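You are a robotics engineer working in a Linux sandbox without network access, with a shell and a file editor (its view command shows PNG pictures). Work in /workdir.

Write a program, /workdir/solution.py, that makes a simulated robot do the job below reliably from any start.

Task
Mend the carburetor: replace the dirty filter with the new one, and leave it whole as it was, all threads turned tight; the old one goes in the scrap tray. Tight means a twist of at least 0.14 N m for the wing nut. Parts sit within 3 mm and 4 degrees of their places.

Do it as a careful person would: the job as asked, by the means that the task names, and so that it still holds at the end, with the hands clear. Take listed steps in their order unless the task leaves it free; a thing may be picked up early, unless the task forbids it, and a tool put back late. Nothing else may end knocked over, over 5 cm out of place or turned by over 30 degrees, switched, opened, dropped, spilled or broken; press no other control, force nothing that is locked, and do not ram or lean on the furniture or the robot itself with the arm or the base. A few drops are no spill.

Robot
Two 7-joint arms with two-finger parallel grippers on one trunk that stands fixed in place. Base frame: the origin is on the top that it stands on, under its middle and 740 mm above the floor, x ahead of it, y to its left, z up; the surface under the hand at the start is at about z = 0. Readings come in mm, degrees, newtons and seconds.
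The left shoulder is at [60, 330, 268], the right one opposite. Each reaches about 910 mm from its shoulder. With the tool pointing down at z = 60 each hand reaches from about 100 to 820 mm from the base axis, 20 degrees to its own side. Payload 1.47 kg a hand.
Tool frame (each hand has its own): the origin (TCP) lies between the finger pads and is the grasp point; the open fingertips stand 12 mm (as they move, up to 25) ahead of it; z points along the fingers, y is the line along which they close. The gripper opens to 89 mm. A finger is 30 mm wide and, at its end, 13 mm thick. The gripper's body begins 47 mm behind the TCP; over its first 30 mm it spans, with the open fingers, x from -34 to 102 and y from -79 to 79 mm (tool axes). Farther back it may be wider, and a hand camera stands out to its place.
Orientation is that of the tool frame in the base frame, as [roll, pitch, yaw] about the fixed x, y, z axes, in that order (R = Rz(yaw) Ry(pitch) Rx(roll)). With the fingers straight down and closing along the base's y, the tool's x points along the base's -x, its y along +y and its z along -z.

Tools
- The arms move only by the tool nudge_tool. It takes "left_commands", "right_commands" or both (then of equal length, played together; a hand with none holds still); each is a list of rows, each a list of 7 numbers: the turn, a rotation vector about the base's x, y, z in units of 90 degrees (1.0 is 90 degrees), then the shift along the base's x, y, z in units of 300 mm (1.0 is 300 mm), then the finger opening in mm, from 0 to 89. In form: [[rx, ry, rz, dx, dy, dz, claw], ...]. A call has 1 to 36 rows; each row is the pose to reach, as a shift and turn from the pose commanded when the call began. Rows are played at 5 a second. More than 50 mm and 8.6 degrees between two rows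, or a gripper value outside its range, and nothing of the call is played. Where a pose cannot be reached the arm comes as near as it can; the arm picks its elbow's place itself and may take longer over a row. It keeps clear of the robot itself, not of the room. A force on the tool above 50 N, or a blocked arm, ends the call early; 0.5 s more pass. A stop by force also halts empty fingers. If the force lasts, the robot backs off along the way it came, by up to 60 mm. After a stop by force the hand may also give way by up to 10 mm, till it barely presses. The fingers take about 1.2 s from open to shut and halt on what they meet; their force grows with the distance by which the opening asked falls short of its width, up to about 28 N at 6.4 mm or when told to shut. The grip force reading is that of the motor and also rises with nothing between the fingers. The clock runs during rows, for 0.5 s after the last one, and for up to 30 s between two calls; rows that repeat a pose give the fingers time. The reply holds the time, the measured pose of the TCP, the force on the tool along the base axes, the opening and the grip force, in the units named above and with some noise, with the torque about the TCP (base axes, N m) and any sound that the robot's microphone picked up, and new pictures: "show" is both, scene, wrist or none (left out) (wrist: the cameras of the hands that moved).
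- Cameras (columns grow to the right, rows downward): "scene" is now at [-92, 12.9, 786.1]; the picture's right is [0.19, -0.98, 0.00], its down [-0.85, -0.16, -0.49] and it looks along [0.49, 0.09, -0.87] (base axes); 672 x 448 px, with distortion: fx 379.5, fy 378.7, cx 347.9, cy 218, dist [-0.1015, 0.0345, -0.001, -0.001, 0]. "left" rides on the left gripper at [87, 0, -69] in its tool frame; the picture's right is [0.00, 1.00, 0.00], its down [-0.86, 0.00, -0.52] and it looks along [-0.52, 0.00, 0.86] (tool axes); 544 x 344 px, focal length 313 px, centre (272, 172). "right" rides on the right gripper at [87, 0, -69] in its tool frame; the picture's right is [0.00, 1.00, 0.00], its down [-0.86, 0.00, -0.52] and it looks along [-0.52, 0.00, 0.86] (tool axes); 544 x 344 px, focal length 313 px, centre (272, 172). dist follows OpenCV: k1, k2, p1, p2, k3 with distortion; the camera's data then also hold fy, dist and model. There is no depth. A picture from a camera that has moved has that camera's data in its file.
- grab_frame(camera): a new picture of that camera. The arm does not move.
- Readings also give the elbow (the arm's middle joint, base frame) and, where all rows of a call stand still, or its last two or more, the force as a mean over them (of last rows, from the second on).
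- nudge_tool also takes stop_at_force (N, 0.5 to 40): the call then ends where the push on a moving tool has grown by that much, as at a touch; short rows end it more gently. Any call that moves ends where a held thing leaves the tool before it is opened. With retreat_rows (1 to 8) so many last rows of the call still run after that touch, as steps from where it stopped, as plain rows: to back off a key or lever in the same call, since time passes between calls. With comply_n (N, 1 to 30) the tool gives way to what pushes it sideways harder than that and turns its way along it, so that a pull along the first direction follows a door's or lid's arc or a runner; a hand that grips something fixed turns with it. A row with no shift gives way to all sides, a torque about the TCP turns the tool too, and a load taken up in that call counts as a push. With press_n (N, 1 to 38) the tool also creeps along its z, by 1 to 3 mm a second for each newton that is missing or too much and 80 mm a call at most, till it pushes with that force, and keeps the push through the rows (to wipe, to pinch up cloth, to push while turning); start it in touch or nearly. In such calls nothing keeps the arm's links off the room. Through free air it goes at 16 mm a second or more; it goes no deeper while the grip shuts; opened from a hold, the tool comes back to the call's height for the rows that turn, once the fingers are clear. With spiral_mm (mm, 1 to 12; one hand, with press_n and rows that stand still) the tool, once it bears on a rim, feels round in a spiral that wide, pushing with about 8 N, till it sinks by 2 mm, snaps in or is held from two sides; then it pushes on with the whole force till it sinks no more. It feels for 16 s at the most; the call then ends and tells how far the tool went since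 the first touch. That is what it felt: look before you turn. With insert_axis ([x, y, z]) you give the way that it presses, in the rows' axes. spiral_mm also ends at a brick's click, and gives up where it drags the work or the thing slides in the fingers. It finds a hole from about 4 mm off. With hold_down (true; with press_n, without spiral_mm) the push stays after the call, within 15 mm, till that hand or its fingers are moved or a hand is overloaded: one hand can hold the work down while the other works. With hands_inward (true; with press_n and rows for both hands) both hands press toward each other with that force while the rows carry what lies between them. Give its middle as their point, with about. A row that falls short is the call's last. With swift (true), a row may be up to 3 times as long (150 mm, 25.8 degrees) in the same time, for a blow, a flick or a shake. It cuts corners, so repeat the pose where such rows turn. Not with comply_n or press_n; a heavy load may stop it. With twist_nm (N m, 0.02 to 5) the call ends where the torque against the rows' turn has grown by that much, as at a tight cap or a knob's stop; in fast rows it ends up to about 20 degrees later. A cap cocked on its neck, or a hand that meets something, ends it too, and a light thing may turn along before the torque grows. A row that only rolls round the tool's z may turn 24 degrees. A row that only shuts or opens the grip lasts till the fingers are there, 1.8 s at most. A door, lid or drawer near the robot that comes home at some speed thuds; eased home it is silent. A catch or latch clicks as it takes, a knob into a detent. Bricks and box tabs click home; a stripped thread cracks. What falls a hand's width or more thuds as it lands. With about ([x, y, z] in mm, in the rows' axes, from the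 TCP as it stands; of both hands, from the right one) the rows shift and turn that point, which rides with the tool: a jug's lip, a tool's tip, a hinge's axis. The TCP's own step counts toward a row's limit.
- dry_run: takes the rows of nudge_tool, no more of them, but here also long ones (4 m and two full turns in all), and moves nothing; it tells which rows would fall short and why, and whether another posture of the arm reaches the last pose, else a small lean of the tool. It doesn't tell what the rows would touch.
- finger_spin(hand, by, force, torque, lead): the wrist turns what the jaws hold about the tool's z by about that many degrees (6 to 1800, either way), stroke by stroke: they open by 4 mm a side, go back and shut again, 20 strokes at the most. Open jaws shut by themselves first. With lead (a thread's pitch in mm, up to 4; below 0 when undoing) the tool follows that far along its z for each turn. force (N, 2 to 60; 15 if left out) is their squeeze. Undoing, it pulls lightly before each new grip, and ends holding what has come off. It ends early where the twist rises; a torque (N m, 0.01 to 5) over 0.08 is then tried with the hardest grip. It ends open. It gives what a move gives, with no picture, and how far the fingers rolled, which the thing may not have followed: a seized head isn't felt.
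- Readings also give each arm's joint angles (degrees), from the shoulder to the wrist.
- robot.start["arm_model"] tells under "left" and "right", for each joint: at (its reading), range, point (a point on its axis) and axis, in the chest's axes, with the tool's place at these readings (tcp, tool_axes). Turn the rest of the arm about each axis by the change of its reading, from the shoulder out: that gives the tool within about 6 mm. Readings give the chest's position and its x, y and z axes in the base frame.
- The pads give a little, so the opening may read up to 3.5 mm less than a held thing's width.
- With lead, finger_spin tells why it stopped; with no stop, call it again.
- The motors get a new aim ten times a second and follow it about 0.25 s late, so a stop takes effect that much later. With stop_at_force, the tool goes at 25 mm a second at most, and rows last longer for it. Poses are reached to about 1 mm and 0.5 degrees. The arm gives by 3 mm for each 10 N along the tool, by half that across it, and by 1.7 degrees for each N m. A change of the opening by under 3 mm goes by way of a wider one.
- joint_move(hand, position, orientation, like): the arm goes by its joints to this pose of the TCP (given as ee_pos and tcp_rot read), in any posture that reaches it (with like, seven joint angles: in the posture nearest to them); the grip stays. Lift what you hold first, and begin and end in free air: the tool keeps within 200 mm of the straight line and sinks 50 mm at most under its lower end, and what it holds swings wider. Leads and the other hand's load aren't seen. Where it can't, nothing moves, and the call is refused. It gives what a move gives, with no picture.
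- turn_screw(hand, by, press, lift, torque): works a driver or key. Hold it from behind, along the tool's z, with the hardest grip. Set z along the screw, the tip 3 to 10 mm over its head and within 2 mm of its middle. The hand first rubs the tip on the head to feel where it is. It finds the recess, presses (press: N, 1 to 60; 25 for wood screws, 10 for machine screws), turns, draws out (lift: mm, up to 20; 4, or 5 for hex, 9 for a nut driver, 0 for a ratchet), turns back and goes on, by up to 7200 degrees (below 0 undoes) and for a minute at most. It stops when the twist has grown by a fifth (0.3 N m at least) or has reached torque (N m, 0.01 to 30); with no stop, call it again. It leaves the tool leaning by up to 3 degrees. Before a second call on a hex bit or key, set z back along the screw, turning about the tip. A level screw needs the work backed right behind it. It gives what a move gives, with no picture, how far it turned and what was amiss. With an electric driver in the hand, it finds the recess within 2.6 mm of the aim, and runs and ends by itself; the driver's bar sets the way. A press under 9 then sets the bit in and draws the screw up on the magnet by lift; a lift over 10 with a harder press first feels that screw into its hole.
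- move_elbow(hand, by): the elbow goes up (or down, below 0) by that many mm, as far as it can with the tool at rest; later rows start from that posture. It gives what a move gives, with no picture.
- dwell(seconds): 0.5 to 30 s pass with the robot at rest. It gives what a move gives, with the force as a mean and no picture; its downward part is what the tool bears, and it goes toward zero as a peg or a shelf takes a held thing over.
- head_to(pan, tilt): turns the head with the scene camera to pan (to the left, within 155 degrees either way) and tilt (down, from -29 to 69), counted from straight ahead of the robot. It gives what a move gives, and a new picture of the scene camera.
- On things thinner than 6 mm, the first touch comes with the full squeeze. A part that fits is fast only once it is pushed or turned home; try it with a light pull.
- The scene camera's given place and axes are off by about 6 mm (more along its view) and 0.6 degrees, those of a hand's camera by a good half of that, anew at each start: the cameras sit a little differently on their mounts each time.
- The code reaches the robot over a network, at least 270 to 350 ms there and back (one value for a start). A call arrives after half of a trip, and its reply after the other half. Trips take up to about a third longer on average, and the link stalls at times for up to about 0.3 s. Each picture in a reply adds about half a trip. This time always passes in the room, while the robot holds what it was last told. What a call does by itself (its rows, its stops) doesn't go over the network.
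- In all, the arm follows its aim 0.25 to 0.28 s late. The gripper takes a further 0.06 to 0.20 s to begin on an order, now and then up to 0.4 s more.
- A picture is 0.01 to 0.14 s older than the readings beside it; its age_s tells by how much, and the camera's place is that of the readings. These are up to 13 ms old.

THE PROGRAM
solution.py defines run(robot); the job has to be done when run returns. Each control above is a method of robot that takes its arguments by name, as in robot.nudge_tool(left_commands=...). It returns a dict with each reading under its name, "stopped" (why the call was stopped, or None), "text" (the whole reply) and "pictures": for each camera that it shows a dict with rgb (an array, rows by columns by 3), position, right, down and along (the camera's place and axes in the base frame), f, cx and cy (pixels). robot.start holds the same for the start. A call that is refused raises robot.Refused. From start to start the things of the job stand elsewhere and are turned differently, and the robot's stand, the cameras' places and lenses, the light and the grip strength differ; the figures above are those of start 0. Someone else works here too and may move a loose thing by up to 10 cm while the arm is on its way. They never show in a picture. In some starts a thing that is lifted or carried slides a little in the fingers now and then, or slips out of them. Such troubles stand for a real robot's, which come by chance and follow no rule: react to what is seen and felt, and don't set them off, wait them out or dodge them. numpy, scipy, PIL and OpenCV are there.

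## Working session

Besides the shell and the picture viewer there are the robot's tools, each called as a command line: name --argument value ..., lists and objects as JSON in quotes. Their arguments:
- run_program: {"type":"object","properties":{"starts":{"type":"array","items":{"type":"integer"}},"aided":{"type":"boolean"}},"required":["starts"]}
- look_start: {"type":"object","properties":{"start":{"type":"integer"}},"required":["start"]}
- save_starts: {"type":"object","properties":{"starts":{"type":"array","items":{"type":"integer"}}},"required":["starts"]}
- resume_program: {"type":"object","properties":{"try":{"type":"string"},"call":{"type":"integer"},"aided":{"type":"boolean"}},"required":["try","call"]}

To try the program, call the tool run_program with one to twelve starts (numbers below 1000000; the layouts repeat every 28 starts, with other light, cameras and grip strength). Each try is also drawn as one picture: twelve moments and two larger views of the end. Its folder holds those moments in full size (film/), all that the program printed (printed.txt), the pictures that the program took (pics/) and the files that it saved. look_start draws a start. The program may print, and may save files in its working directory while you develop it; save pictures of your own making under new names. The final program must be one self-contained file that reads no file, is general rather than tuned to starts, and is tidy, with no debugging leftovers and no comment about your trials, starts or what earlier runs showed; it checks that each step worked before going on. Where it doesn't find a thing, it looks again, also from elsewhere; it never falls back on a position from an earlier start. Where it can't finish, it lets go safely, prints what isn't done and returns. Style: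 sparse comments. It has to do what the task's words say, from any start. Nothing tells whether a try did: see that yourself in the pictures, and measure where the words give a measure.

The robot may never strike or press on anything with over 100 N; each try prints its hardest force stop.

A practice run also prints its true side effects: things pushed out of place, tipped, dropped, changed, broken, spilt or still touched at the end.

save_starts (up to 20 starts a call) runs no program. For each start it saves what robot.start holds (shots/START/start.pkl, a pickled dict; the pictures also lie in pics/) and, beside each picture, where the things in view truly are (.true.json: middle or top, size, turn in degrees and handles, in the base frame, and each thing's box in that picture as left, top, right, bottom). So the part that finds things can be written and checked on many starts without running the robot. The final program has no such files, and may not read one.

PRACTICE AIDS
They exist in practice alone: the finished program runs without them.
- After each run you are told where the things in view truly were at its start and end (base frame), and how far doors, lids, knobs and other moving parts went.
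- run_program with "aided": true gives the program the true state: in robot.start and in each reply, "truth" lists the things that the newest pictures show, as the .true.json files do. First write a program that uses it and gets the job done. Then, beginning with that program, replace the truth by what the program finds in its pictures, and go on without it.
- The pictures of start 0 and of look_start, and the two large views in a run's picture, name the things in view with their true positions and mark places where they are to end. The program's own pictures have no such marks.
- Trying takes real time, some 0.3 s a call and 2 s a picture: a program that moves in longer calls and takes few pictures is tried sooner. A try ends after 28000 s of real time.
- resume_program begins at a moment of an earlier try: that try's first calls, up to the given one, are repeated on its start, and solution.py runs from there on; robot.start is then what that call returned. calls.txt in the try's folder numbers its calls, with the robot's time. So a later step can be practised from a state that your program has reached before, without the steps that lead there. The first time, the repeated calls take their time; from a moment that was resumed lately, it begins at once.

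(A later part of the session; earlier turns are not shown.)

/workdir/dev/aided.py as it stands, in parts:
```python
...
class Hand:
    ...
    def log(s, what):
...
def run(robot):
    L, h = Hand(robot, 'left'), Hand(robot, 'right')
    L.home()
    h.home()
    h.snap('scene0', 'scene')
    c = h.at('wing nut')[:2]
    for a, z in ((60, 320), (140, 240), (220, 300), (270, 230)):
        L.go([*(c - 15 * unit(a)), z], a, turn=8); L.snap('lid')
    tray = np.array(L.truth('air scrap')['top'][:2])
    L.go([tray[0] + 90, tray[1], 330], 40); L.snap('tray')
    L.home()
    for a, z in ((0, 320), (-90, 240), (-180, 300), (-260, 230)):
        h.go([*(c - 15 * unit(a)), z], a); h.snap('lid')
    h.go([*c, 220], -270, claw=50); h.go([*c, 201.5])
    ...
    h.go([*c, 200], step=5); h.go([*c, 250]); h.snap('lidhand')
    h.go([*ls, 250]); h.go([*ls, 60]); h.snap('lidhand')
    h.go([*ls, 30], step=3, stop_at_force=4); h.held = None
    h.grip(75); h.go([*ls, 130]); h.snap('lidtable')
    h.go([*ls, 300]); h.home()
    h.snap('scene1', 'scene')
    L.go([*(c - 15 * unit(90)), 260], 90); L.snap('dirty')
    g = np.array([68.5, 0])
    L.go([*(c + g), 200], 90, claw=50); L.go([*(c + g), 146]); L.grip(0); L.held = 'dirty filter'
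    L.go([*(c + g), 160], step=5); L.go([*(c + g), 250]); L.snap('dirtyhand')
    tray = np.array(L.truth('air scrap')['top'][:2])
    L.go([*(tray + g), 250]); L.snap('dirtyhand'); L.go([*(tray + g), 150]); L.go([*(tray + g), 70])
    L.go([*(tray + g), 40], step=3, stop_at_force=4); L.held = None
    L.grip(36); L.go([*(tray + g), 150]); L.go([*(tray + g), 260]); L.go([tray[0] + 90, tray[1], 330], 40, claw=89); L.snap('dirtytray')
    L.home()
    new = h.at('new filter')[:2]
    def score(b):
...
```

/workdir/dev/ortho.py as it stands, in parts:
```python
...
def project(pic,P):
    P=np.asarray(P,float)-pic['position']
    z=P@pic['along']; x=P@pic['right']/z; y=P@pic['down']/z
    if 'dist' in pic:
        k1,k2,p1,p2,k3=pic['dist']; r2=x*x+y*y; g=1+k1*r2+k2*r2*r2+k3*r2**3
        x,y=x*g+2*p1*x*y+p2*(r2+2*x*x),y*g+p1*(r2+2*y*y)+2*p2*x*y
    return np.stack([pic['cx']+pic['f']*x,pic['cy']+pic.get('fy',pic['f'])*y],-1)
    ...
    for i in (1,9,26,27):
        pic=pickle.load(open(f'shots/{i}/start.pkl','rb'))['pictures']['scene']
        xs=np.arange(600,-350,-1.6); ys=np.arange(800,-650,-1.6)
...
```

View /workdir/dev/v.png

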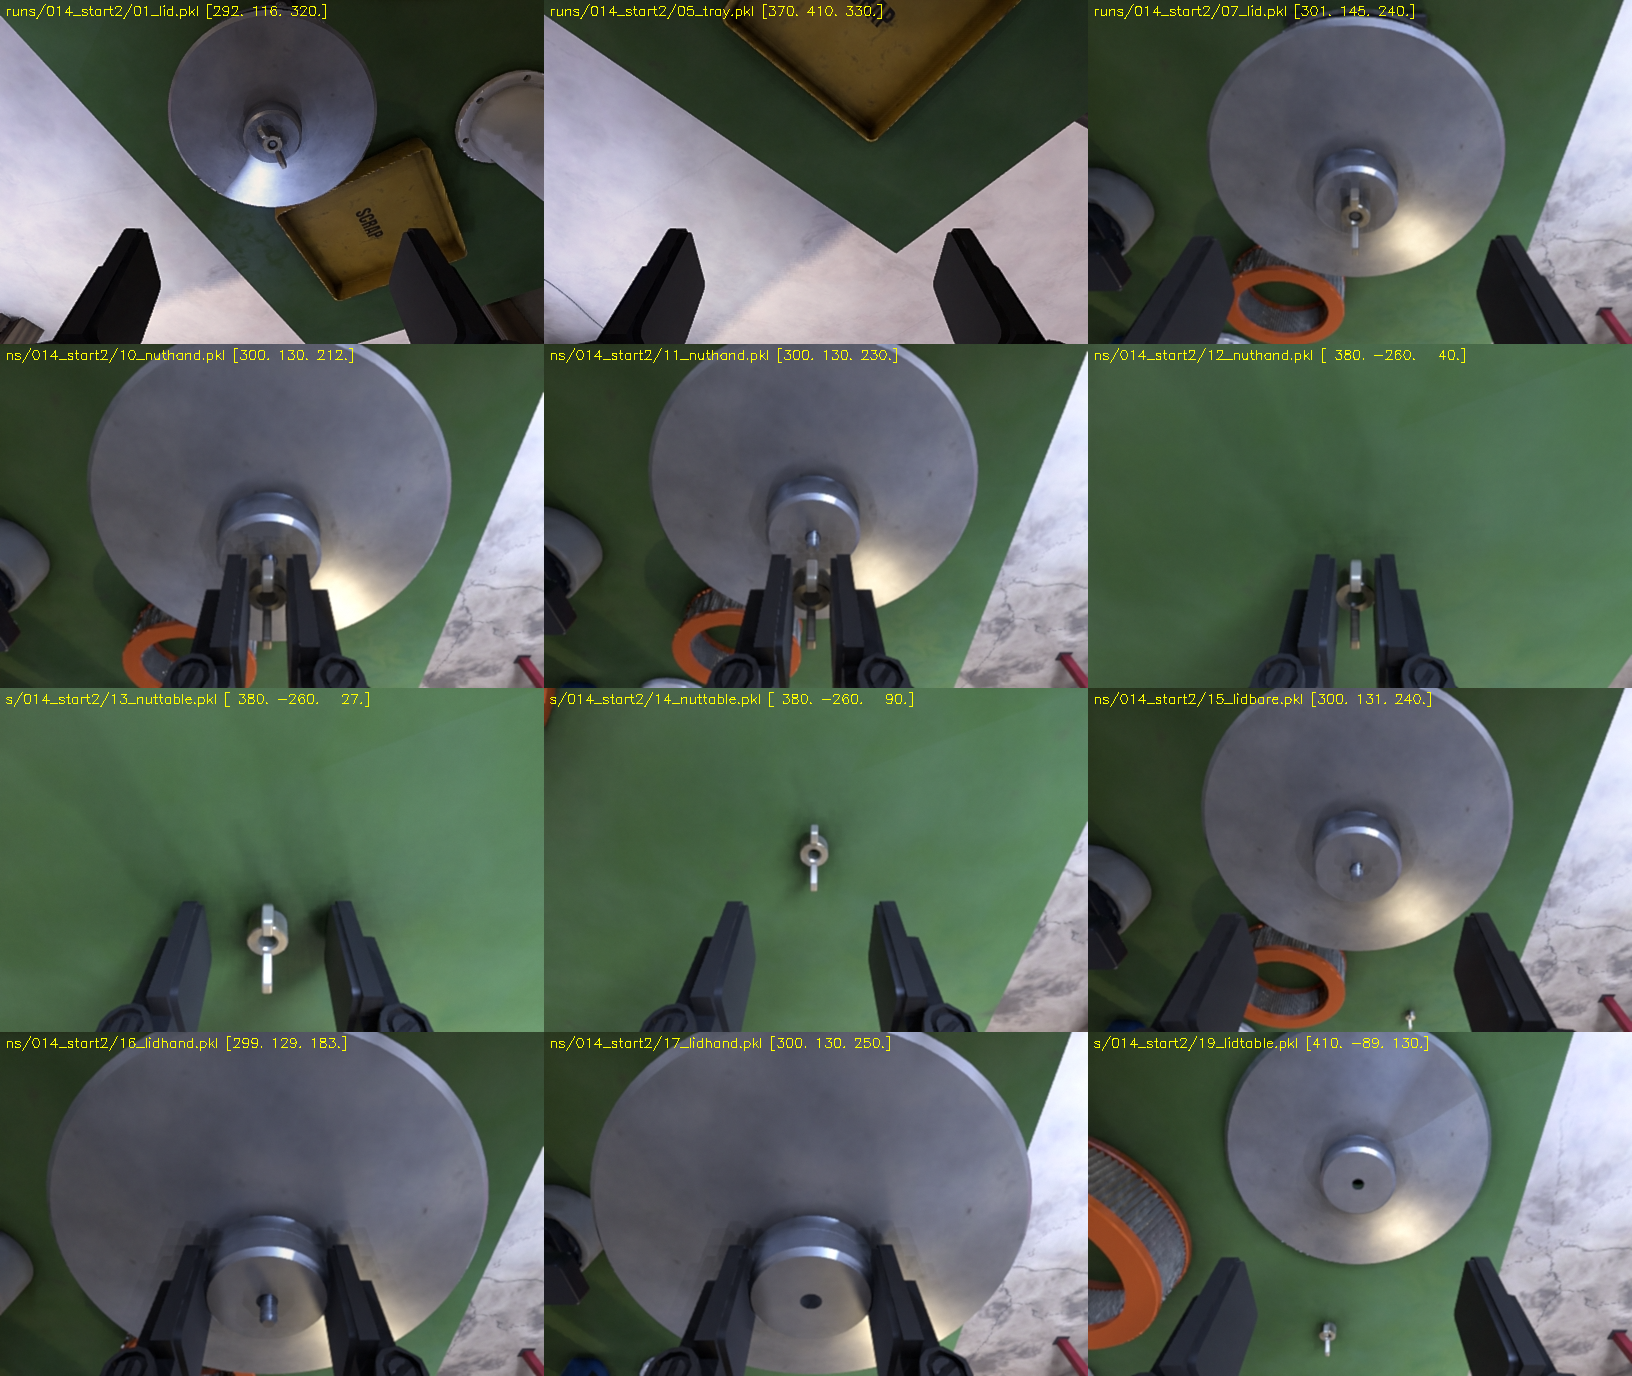

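View /workdir/dev/v2.png

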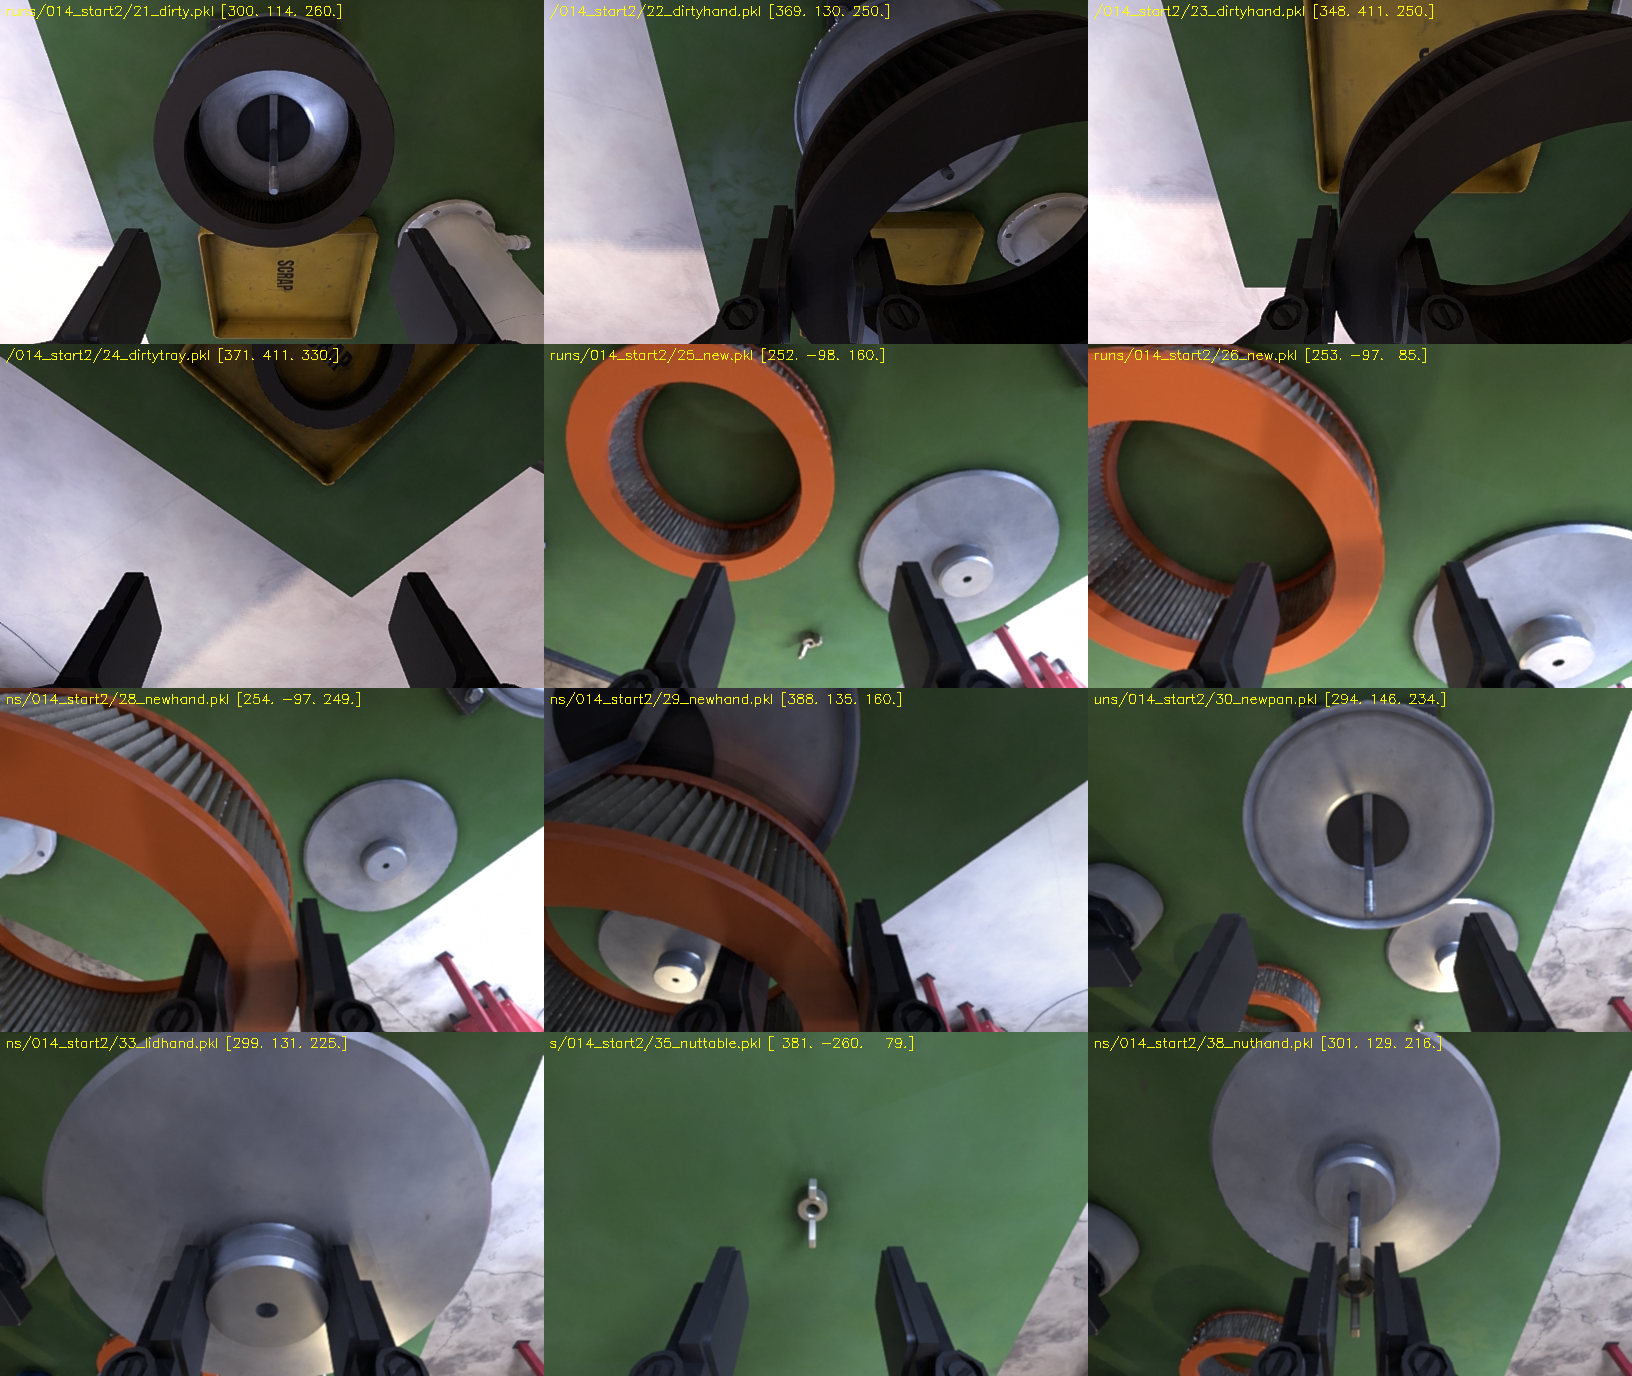

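```bash
cd /workdir && grep -n "" runs/014_start2/printed.txt | sed 's/, /,/g' | cut -c1-230 | sed -n '95,150p'
```

```text
95:r home -> [419.6,-330.6,380.1] a -70 w 74.7 F [0.9,-0.5,0.3] Mz 0.0 j7 -107.4 el -1.3 t 229.3 
96:[8.5,-22.2,-6.6,113.7,-2.6,88.3,-107.4]
97:l go [300.0,115.0,260.0]  -> [299.9,114.1,259.7] a 90 w 88.9 F [0.4,-0.1,0.6] Mz 0.01 j7 -59.3 el -61.0 t 232.6 
98:l go [368.5,130.0,200.0]  -> [368.4,129.5,199.9] a 90 w 50.2 F [0.1,-0.3,0.2] Mz 0.02 j7 -63.1 el 8.8 t 234.8 
99:l go [368.5,130.0,146.0]  -> [368.4,129.7,145.8] a 90 w 50.2 F [-0.2,-0.1,0.5] Mz -0.04 j7 -62.1 el 34.4 t 236.4 
100:l grip 0 -> [368.4,129.8,145.9] a 90 w 20.2 F [0.3,0.3,0.2] Mz 0.03 j7 -62.1 el 34.4 t 238.5 
101:l go [368.5,130.0,160.0]  -> [368.7,130.1,160.2] a 90 w 20.2 F [-0.2,0.1,-1.7] Mz 0.02 j7 -62.4 el 24.4 t 240.2 HELD dirty [-0.1,68.8,22.8] yaw 0 tilt 0
102:l go [368.5,130.0,250.0]  -> [368.7,130.4,250.2] a 90 w 20.2 F [0.7,0.4,-1.7] Mz -0.01 j7 -64.0 el -6.0 t 241.9 HELD dirty [-0.6,68.7,23.1] yaw 0 tilt 0
103:l go [348.5,410.0,250.0]  -> [348.0,410.8,249.9] a 90 w 20.2 F [-1.1,1.0,-2.6] Mz -0.01 j7 -99.5 el -69.2 t 245.4 HELD dirty [-0.2,69.0,22.8] yaw 0 tilt 0
104:l go [348.5,410.0,150.0]  -> [347.9,409.1,149.7] a 90 w 20.2 F [-0.5,0.4,-1.4] Mz 0.0 j7 -99.2 el -38.3 t 247.6 HELD dirty [0.1,69.0,22.5] yaw 0 tilt 0
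105:l go [348.5,410.0,70.0]  -> [348.8,410.3,69.2] a 90 w 20.2 F [0.0,0.1,-0.9] Mz -0.02 j7 -100.2 el 29.9 t 249.4 HELD dirty [-0.7,68.9,23.0] yaw 0 tilt 0
106:l go [348.5,410.0,40.0] {'stop_at_force': 4} -> [349.0,410.2,51.9] a 90 w 20.2 F [-1.1,-0.3,0.5] Mz 0.0 j7 -101.1 el 51.9 t 251.8 HELD dirty [0.2,69.0,22.8] yaw 0 tilt 0
107:     >> stopped in row 8 (left hand): the force on the tool changed by as much as was asked; the commanded pose now lies on the row's line,as far along as the tool got
108:l grip 36 -> [349.0,410.2,51.8] a 90 w 36.1 F [0.0,0.1,0.0] Mz 0.01 j7 -101.1 el 51.9 t 253.5 
109:l go [348.5,410.0,150.0]  -> [347.8,409.1,150.4] a 90 w 36.1 F [-0.2,-0.3,0.5] Mz -0.05 j7 -99.0 el -36.6 t 255.2 
110:l go [348.5,410.0,260.0]  -> [347.2,409.9,259.8] a 90 w 36.1 F [-0.1,0.2,-0.3] Mz -0.02 j7 -98.8 el -74.9 t 257.1 
111:l go [370.0,410.0,330.0]  -> [370.8,410.6,330.0] a 40 w 88.3 F [0.4,-0.4,-0.5] Mz 0.05 j7 -143.2 el -52.9 t 259.6 
112:l home -> [419.8,329.7,380.3] a 70 w 88.3 F [0.5,-0.9,-0.5] Mz -0.01 j7 -106.8 el 1.1 t 262.0 
113:[10.4,-22.2,-8.0,113.5,-3.0,88.5,-106.8]
114:r go [253.5,-97.0,250.0]  -> [252.8,-96.7,250.1] a -50 w 60.0 F [-0.7,0.2,0.1] Mz 0.0 j7 -90.5 el -68.3 t 264.9 
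115:r go [253.5,-97.0,160.0]  -> [252.4,-97.6,159.9] a -50 w 60.0 F [0.3,-0.1,0.5] Mz -0.03 j7 -90.9 el -46.2 t 266.6 
116:r go [253.5,-97.0,85.0]  -> [253.1,-96.9,85.3] a -50 w 60.0 F [0.5,0.8,-0.2] Mz 0.0 j7 -89.3 el 3.5 t 268.9 
117:r go [253.5,-97.0,46.0] {'stop_at_force': 6} -> [254.0,-96.5,45.4] a -50 w 60.0 F [-0.2,-0.3,0.0] Mz -0.01 j7 -86.7 el 47.7 t 272.2 
118:r grip 0 -> [253.6,-96.6,45.6] a -50 w 21.8 F [0.1,-0.0,0.4] Mz 0.07 j7 -86.7 el 46.5 t 274.3 
119:r go [253.5,-97.0,250.0]  -> [253.9,-97.2,249.3] a -50 w 21.8 F [0.7,-0.8,-0.7] Mz 0.0 j7 -91.2 el -68.8 t 277.1 HELD new f [0.9,-69.5,21.1] yaw 84 tilt 0
120:r go [352.5,174.0,250.0]  -> [253.8,-97.0,248.7] a -50 w 21.8 F [2.2,-0.9,-1.1] Mz 0.01 j7 -108.4 el -129.0 t 279.4 HELD new f [0.4,-69.5,20.6] yaw 84 tilt 1
121:     >> the right upper arm leant on something,up to 59 N
122:     >> hardest press of base,trunk or arm so far: 59 N
123:     >> stops so far: 1
124:     >> stopped in row 1 (right hand): the arm was blocked (upper arm on something outside); the commanded pose is now the measured one
125:r go [352.5,174.0,160.0]  -> [387.8,135.3,159.9] a -47 w 33.2 F [7.6,-7.1,-1.2] Mz 0.63 j7 -99.0 el 57.8 t 283.3 HELD new f [-25.6,-61.9,21.0] yaw 122 tilt 1
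126:     >> the right upper arm leant on something,up to 28 N
127:     >> hardest press of base,trunk or arm so far: 59 N
128:     >> stops so far: 2,the hardest at 53 N
129:     >> stopped in row 10 (right hand): the force on the tool passed its limit at 53 N (the readings are from after the stop); the commanded pose is now the measured one
130:r go [352.5,174.0,135.0] {'stop_at_force': 4} -> [393.4,129.3,161.2] a -47 w 28.1 F [5.2,-6.7,-2.2] Mz 0.63 j7 -100.0 el 60.3 t 285.6 HELD new f [-17.1,-64.9,22.0] yaw 116 tilt 0
131:     >> hardest press of base,trunk or arm so far: 59 N
132:     >> stops so far: 2,the hardest at 53 N
133:     >> stopped in row 4 (right hand): the force on the tool changed by as much as was asked; the commanded pose now lies on the row's line,as far along as the tool got
134:r grip 45 -> [396.8,125.9,161.3] a -47 w 45.7 F [0.7,-0.7,-0.0] Mz 0.03 j7 -101.0 el 62.0 t 288.6 
135:     >> hardest press of base,trunk or arm so far: 59 N
136:     >> stops so far: 2,the hardest at 53 N
137:r go [352.5,174.0,230.0]  -> [374.9,159.4,224.9] a -47 w 52.0 F [28.6,-16.9,0.8] Mz 2.01 j7 -94.3 el 54.5 t 290.6 
138:     >> right hand out of reach,approached as far as the arm can: row 3 (row 3: the arm would meet the other arm; short by 11.0 mm and 0.0 degrees)
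139:     >> hardest press of base,trunk or arm so far: 59 N
140:     >> stops so far: 2,the hardest at 53 N
141:r go [300.0,145.0,240.0]  -> [294.2,146.4,233.9] a -90 w 74.5 F [-0.1,-0.2,-0.2] Mz -0.01 j7 -48.8 el 0.7 t 292.9 
142:     >> the right wrist leant on something,up to 6 N
143:     >> hardest press of base,trunk or arm so far: 59 N
144:     >> stops so far: 2,the hardest at 53 N
145:NEW {'name': 'new filter','centre': [145.0,-197.0,25.0],'size': [158.0,158.0,50.0],'yaw': -133.0,'tilt': 180,'foot_top_z': [0.0,50.0]}
146:r go [410.0,-90.0,240.0]  -> [404.4,-87.9,234.7] a -90 w 74.5 F [-0.4,0.0,-0.3] Mz -0.01 j7 -72.4 el 13.5 t 296.7 
147:     >> hardest press of base,trunk or arm so far: 59 N
148:     >> stops so far: 2,the hardest at 53 N
149:r go [410.0,-90.0,110.0]  -> [405.4,-89.2,105.7] a -90 w 74.5 F [0.1,-0.7,0.6] Mz -0.03 j7 -68.9 el 73.4 t 298.6 
150:     >> hardest press of base,trunk or arm so far: 59 N
```

```bash
cd /workdir && cat > dev/col.py <<'E'
import pickle,json,glob,cv2,numpy as np,sys
sys.path.insert(0,'dev')
from ortho import project
def ring(c,r,z,n=60):
    a=np.linspace(0,2*np.pi,n,endpoint=False); return np.stack([c[0]+r*np.cos(a),c[1]+r*np.sin(a),z+0*a],-1)
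S={k:[] for k in('table','lid','orange','tray','dirty')}
def add(k,pic,P):
    uv=np.round(project(pic,P)).astype(int); h,w=pic['rgb'].shape[:2]
    ok=(uv[:,0]>=0)&(uv[:,0]<w)&(uv[:,1]>=0)&(uv[:,1]<(h if 'dist' in pic else 200))
    im=cv2.GaussianBlur(pic['rgb'].astype(np.float32),(0,0),1)
    S[k].append(im[uv[ok,1],uv[ok,0]])
for i in range(40):
    s=pickle.load(open(f'shots/{i}/start.pkl','rb'))
    T={t['name']:t for t in json.load(open(f'shots/{i}/pics/000_scene.true.json'))['things']}
    c=T['wing nut']['centre']; n=T.get('new filter',{'centre':[0,0,0]})['centre']
    print(i,c[:2],n[:2],round(np.hypot(n[0]-60,n[1]+330)),[(k[0],p['rgb'].shape[:2],round(p['f']),'dist' in p) for k,p in s['pictures'].items()], s['left_ee_pos'], s['right_ee_pos'])
    for cam,pic in s['pictures'].items():
        add('lid',pic,ring(c,55,153)); add('orange',pic,ring(n,68,50)); 
        if cam=='left': add('tray',pic,ring([280,c[1]+280],70,4))
        P=np.array([[x,c[1]+y,0] for x in(440,500) for y in range(-560,560,40) if abs(y)>200 and np.hypot(x-n[0],c[1]+y-n[1])>190])
        add('table',pic,P)
for f in glob.glob('runs/014*/*_dirty.pkl'):
    pic=pickle.load(open(f,'rb')); c=[t for t in pic['truth'] if t['name']=='dirty filter'][0]['centre']; add('dirty',pic,ring(c,68,148))
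im=np.full((800,1600,3),255,np.uint8)
for g in np.arange(-2,2.1,.5):
    p=int(400+g*200); cv2.line(im,(p,0),(p,799),(200,200,200)); cv2.line(im,(0,800-p),(799,800-p),(200,200,200)); cv2.putText(im,f'{g}',(p,795),0,.4,0); cv2.putText(im,f'{g}',(0,800-p),0,.4,0)
    cv2.line(im,(800+p,0),(800+p,799),(200,200,200)); cv2.putText(im,f'{g}',(800+p,795),0,.4,0)
for g in range(2,7): cv2.line(im,(800,int(800-(g-1.8)*200)),(1599,int(800-(g-1.8)*200)),(200,200,200)); cv2.putText(im,f'{g}',(802,int(800-(g-1.8)*200)),0,.4,0)
for k,col in zip(S,((0,160,0),(255,0,0),(0,0,255),(0,200,220),(0,0,0))):
    v=np.log(np.vstack(S[k])+6)
    for a in v:
        cv2.circle(im,(int(400+200*(a[0]-a[1])),int(400-200*(a[2]-a[1]))),1,col,-1)
        cv2.circle(im,(int(1200+200*(a[1]-(a[0]+a[2])/2)),int(800-(a.mean()-1.8)*200)),1,col,-1)
cv2.imwrite('dev/v.png',im)
E
python dev/col.py; python -c "
import pickle;s=pickle.load(open('shots/0/start.pkl','rb'));print(s['arm_model']['right']); print(s.keys()); print({k:v for k,v in s['pictures']['right'].items() if k!='rgb'})"
```

```text
0 [300.0, 80.0] [353.0, -87.0] 381 [('s', (448, 672), 380, True), ('r', (344, 544), 313, False), ('l', (344, 544), 313, False)] [302.2, 249.1, 474.9] [318.0, -40.1, 384.9]
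1 [300.0, 30.0] [249.0, -228.0] 215 [('s', (448, 672), 381, True), ('r', (344, 544), 313, False), ('l', (344, 544), 313, False)] [319.8, 226.0, 475.9] [383.5, -78.7, 469.1]
2 [300.0, 130.0] [201.0, -141.0] 236 [('s', (448, 672), 390, True), ('r', (344, 544), 313, False), ('l', (344, 544), 313, False)] [428.4, 489.0, 380.6] [317.6, 42.0, 424.2]
3 [300.0, 30.0] [292.0, -227.0] 254 [('s', (448, 672), 337, True), ('r', (344, 544), 313, False), ('l', (344, 544), 313, False)] [351.3, 173.3, 370.0] [375.1, -112.3, 419.5]
4 [300.0, 30.0] [285.0, -148.0] 289 [('s', (448, 672), 359, True), ('r', (344, 544), 313, False), ('l', (344, 544), 313, False)] [328.9, 212.8, 411.9] [456.4, -77.1, 417.0]
5 [300.0, 30.0] [282.0, -168.0] 275 [('s', (448, 672), 372, True), ('r', (344, 544), 313, False), ('l', (344, 544), 313, False)] [373.2, 273.7, 382.5] [386.4, -64.0, 477.3]
6 [300.0, 130.0] [216.0, -120.0] 262 [('s', (448, 672), 385, True), ('r', (344, 544), 313, False), ('l', (344, 544), 313, False)] [337.5, 369.6, 423.9] [317.6, 41.5, 402.0]
7 [300.0, 130.0] [208.0, -161.0] 225 [('s', (448, 672), 390, True), ('r', (344, 544), 313, False), ('l', (344, 544), 313, False)] [252.1, 299.8, 476.9] [391.2, -21.5, 422.2]
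8 [300.0, 80.0] [302.0, -143.0] 306 [('s', (448, 672), 317, True), ('r', (344, 544), 313, False), ('l', (344, 544), 313, False)] [363.2, 286.6, 377.2] [319.3, -24.1, 401.2]
9 [300.0, 130.0] [180.0, -174.0] 197 [('s', (448, 672), 312, True), ('r', (344, 544), 313, False), ('l', (344, 544), 313, False)] [450.1, 435.0, 405.9] [318.0, 40.0, 407.2]
10 [300.0, 30.0] [351.0, -178.0] 328 [('s', (448, 672), 293, True), ('r', (344, 544), 313, False), ('l', (344, 544), 313, False)] [342.7, 189.2, 430.3] [378.8, -99.6, 396.0]
11 [300.0, 80.0] [307.0, -162.0] 299 [('s', (448, 672), 355, True), ('r', (344, 544), 313, False), ('l', (344, 544), 313, False)] [321.4, 223.9, 469.3] [391.4, -15.2, 418.5]
12 [300.0, 30.0] [323.0, -172.0] 307 [('s', (448, 672), 353, True), ('r', (344, 544), 313, False), ('l', (344, 544), 313, False)] [349.8, 175.7, 438.1] [377.2, -104.9, 472.3]
13 [300.0, 30.0] [329.0, -165.0] 316 [('s', (448, 672), 322, True), ('r', (344, 544), 313, False), ('l', (344, 544), 313, False)] [325.1, 218.7, 458.1] [380.0, -94.3, 455.6]
14 [300.0, 30.0] [238.0, -242.0] 199 [('s', (448, 672), 328, True), ('r', (344, 544), 313, False), ('l', (344, 544), 313, False)] [391.5, 247.0, 451.9] [365.1, -141.8, 436.8]
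15 [300.0, 30.0] [309.0, -193.0] 284 [('s', (448, 672), 301, True), ('r', (344, 544), 313, False), ('l', (344, 544), 313, False)] [375.8, 270.3, 439.6] [385.8, -67.3, 468.0]
16 [300.0, 30.0] [368.0, -196.0] 336 [('s', (448, 672), 384, True), ('r', (344, 544), 313, False), ('l', (344, 544), 313, False)] [354.5, 166.5, 457.3] [375.4, -111.5, 431.2]
17 [300.0, 30.0] [354.0, -144.0] 348 [('s', (448, 672), 386, True), ('r', (344, 544), 313, False), ('l', (344, 544), 313, False)] [328.4, 213.6, 462.2] [371.0, -124.8, 385.5]
18 [300.0, 80.0] [325.0, -187.0] 301 [('s', (448, 672), 361, True), ('r', (344, 544), 313, False), ('l', (344, 544), 313, False)] [328.1, 213.9, 419.2] [391.2, -18.1, 403.2]
19 [300.0, 30.0] [334.0, -272.0] 280 [('s', (448, 672), 345, True), ('r', (344, 544), 313, False), ('l', (344, 544), 313, False)] [332.0, 208.0, 463.2] [373.9, -116.8, 437.7]
20 [300.0, 30.0] [209.0, -193.0] 202 [('s', (448, 672), 286, True), ('r', (344, 544), 313, False), ('l', (344, 544), 313, False)] [347.4, 181.3, 383.7] [370.0, -128.5, 455.7]
21 [300.0, 30.0] [296.0, -294.0] 239 [('s', (448, 672), 332, True), ('r', (344, 544), 313, False), ('l', (344, 544), 313, False)] [344.3, 186.6, 381.6] [375.0, -112.4, 424.4]
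22 [300.0, 130.0] [167.0, -151.0] 209 [('s', (448, 672), 316, True), ('r', (344, 544), 313, False), ('l', (344, 544), 313, False)] [335.3, 318.2, 389.9] [320.4, 5.3, 447.1]
23 [300.0, 30.0] [326.0, -239.0] 281 [('s', (448, 672), 286, True), ('r', (344, 544), 313, False), ('l', (344, 544), 313, False)] [346.5, 182.2, 418.8] [364.9, -141.6, 457.8]
24 [300.0, 30.0] [310.0, -204.0] 280 [('s', (448, 672), 326, True), ('r', (344, 544), 313, False), ('l', (344, 544), 313, False)] [330.6, 209.9, 449.5] [382.5, -83.6, 416.0]
25 [300.0, 30.0] [370.0, -288.0] 313 [('s', (448, 672), 347, True), ('r', (344, 544), 313, False), ('l', (344, 544), 313, False)] [395.7, 240.3, 450.6] [360.2, -153.3, 422.0]
26 [300.0, 30.0] [133.0, -163.0] 182 [('s', (448, 672), 326, True), ('r', (344, 544), 313, False), ('l', (344, 544), 313, False)] [329.0, 212.2, 444.3] [317.5, -43.7, 377.9]
27 [300.0, 80.0] [392.0, -186.0] 362 [('s', (448, 672), 306, True), ('r', (344, 544), 313, False), ('l', (344, 544), 313, False)] [354.3, 297.7, 374.8] [390.0, -35.7, 419.5]
28 [300.0, 80.0] [353.0, -87.0] 381 [('s', (448, 672), 296, True), ('r', (344, 544), 313, False), ('l', (344, 544), 313, False)] [329.2, 325.2, 406.4] [456.0, -80.0, 370.4]
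29 [300.0, 30.0] [249.0, -228.0] 215 [('s', (448, 672), 305, True), ('r', (344, 544), 313, False), ('l', (344, 544), 313, False)] [336.2, 200.8, 422.0] [373.8, -116.8, 475.6]
30 [300.0, 130.0] [201.0, -141.0] 236 [('s', (448, 672), 321, True), ('r', (344, 544), 313, False), ('l', (344, 544), 313, False)] [413.6, 491.6, 405.0] [320.4, -4.2, 470.6]
31 [300.0, 30.0] [292.0, -227.0] 254 [('s', (448, 672), 310, True), ('r', (344, 544), 313, False), ('l', (344, 544), 313, False)] [351.9, 171.7, 369.8] [365.8, -139.9, 475.1]
32 [300.0, 30.0] [285.0, -148.0] 289 [('s', (448, 672), 294, True), ('r', (344, 544), 313, False), ('l', (344, 544), 313, False)] [339.7, 195.0, 459.0] [382.4, -84.1, 463.1]
33 [300.0, 30.0] [282.0, -168.0] 275 [('s', (448, 672), 358, True), ('r', (344, 544), 313, False), ('l', (344, 544), 313, False)] [313.9, 234.0, 380.5] [372.0, -122.4, 463.1]
34 [300.0, 130.0] [216.0, -120.0] 262 [('s', (448, 672), 327, True), ('r', (344, 544), 313, False), ('l', (344, 544), 313, False)] [368.4, 476.4, 440.1] [462.3, -21.5, 384.5]
35 [300.0, 130.0] [208.0, -161.0] 225 [('s', (448, 672), 318, True), ('r', (344, 544), 313, False), ('l', (344, 544), 313, False)] [330.4, 324.0, 384.4] [320.1, -12.0, 460.5]
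36 [300.0, 80.0] [302.0, -143.0] 306 [('s', (448, 672), 315, True), ('r', (344, 544), 313, False), ('l', (344, 544), 313, False)] [296.1, 256.5, 466.6] [386.5, -63.1, 477.8]
37 [300.0, 130.0] [180.0, -174.0] 197 [('s', (448, 672), 326, True), ('r', (344, 544), 313, False), ('l', (344, 544), 313, False)] [426.2, 482.1, 376.8] [462.9, 6.3, 372.8]
38 [300.0, 30.0] [351.0, -178.0] 328 [('s', (448, 672), 283, True), ('r', (344, 544), 313, False), ('l', (344, 544), 313, False)] [404.2, 225.9, 423.2] [379.1, -98.2, 455.9]
39 [300.0, 80.0] [307.0, -162.0] 299 [('s', (448, 672), 369, True), ('r', (344, 544), 313, False), ('l', (344, 544), 313, False)] [326.1, 216.7, 398.5] [391.7, -10.5, 403.0]
{'at': [42.88, -16.51, 4.46, 108.03, 1.27, 88.43, -132.88], 'range': [[-175.0, 175.0], [-116.0, 118.0], [-175.0, 175.0], [-3.0, 181.0], [-175.0, 175.0], [-95.0, 178.0], [-175.0, 175.0]], 'point': [[60.0, -330.0, 0.0], [60.0, -330.0, 0.0], [-1.0, -386.7, 281.0], [33.0, -349.5, 295.8], [266.2, -95.9, 363.9], [266.2, -95.9, 363.9], [317.9, -40.2, 266.9]], 'axis': [[0.0, 0.0, 1.0], [-0.6804, 0.7328, 0.0], [-0.2083, -0.1934, 0.9588], [-0.733, 0.6799, -0.0221], [0.6803, 0.7325, -0.0274], [-0.7327, 0.6805, 0.0], [0.0, 0.0, -1.0]], 'slides': [False, False, False, False, False, False, False], 'tcp': [317.9, -40.2, 117.1], 'tool_axes': [[-1.0, 0.0001, 0.0], [0.0001, 1.0, 0.0], [0.0, 0.0, -1.0]]}
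dict_keys(['stopped', 'text', 't', 'left_ee_pos', 'left_tcp_rot', 'left_force', 'left_moment', 'left_gripper_width', 'left_gripper_force', 'left_joint angles', 'left_elbow', 'right_ee_pos', 'right_tcp_rot', 'right_force', 'right_moment', 'right_gripper_width', 'right_gripper_force', 'right_joint angles', 'right_elbow', 'chest position', 'chest axes', 'head pan, tilt', 'pictures', 'arm_model'])
{'position': array([231.6, -40.8, 453.9]), 'right': array([7.e-04, 1.e+00, 2.e-04]), 'down': array([ 8.559e-01, -7.000e-04,  5.171e-01]), 'along': array([ 5.171e-01, -1.000e-04, -8.559e-01]), 'f': 313.0, 'cx': 272.0, 'cy': 172.0, 'age_s': 0.016}
```

View /workdir/dev/v.png

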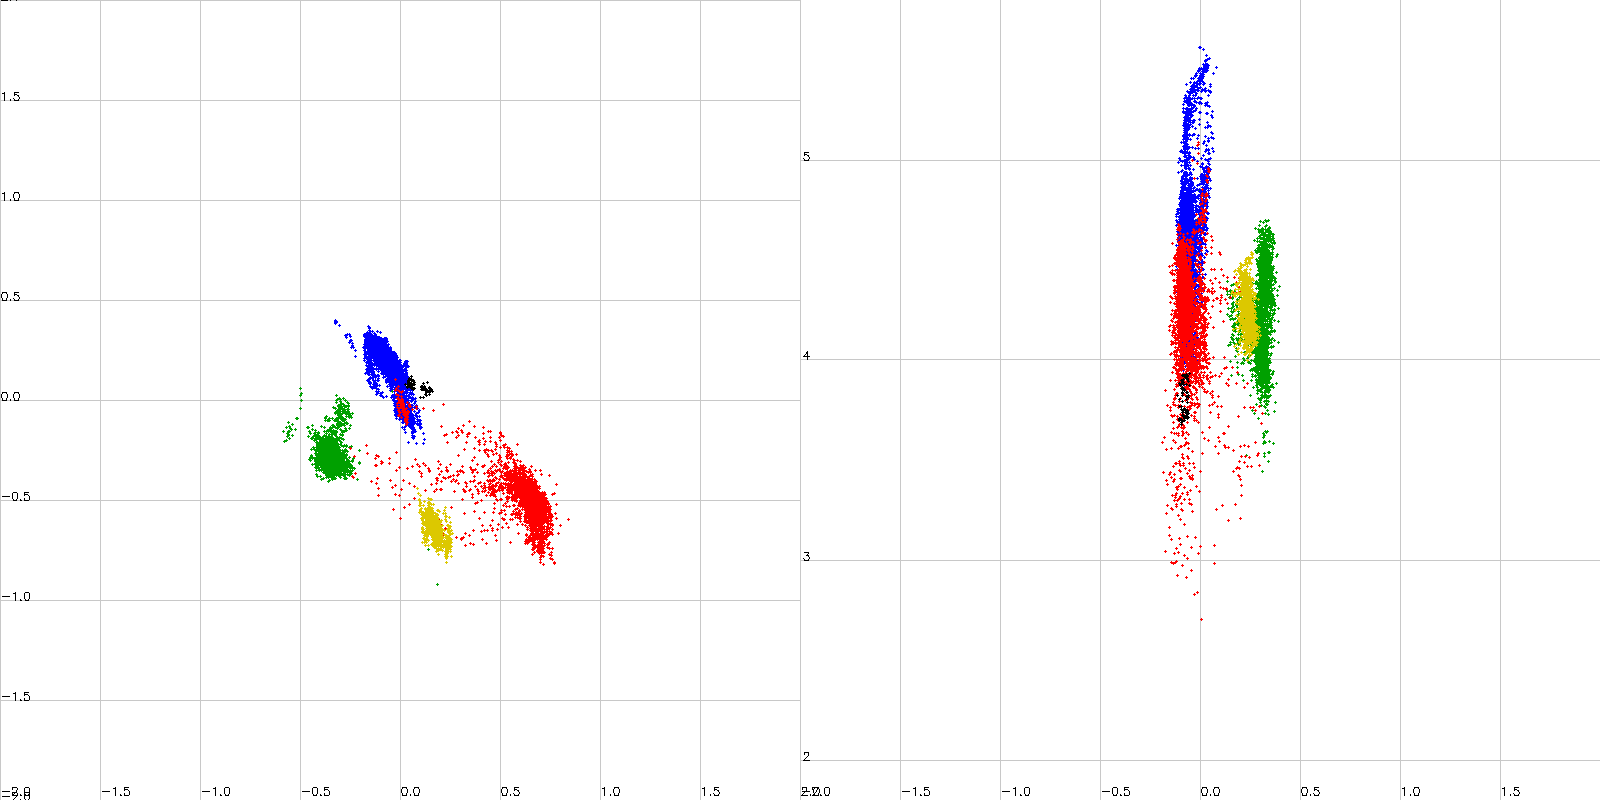

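```bash
cd /workdir && ls runs/00[4-9]*/*.pkl | tr '\n' ' '; cat > dev/z.py <<'E'
import pickle,cv2,numpy as np,sys
sys.path.insert(0,'dev')
from ortho import project
ims=[]
for f in sys.argv[3:]:
    p=pickle.load(open(f,'rb'))
    t=[t for t in p['truth'] if t['name']==sys.argv[1]]
    if not t: continue
    c=np.array(t[0]['centre']); uv=project(p,c); d=(c-p['position'])@p['along']; h=float(sys.argv[2])*313/d
    s=200/h; M=np.array([[s,0,200-s*uv[0]],[0,s,200-s*uv[1]]])
    im=cv2.warpAffine(p['rgb'][:,:,::-1].copy(),M,(400,400),flags=cv2.INTER_CUBIC)
    cv2.putText(im,f[5:],(3,12),0,.45,(0,255,255)); ims.append(im)
while len(ims)%4: ims.append(ims[0]*0)
cv2.imwrite('dev/v.png',np.vstack([np.hstack(ims[i:i+4]) for i in range(0,len(ims),4)]))
E
python dev/z.py "wing nut" 28 runs/014_start0/0[2479]_lid.pkl runs/014_start0/*nut*.pkl runs/014_start2/1[234]*nut*.pkl
```

```text
runs/004_start1/a_new.pkl runs/004_start1/a_side30.pkl runs/004_start1/a_side55.pkl runs/004_start1/a_side55near.pkl runs/004_start1/a_top215.pkl runs/004_start1/a_top240.pkl runs/004_start1/a_top330.pkl runs/005_start1/b0.pkl runs/005_start1/b1.pkl runs/005_start1/b2.pkl runs/005_start1/b3.pkl runs/005_start1/b4.pkl runs/007_start1/c0.pkl runs/007_start1/c1.pkl runs/007_start1/c2.pkl runs/008_start1/d0.pkl runs/008_start1/d1.pkl runs/008_start1/d2.pkl runs/008_start1/d3.pkl runs/008_start1/d4.pkl runs/008_start1/d5.pkl runs/008_start1/d6.pkl runs/008_start1/d7.pkl runs/008_start1/d8.pkl runs/009_start1/e0.pkl runs/009_start1/e1.pkl runs/009_start1/e2.pkl runs/009_start1/e3.pkl runs/009_start1/e4.pkl runs/009_start1/e5.pkl runs/009_start1/e6.pkl runs/009_start1/e7.pkl 
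```

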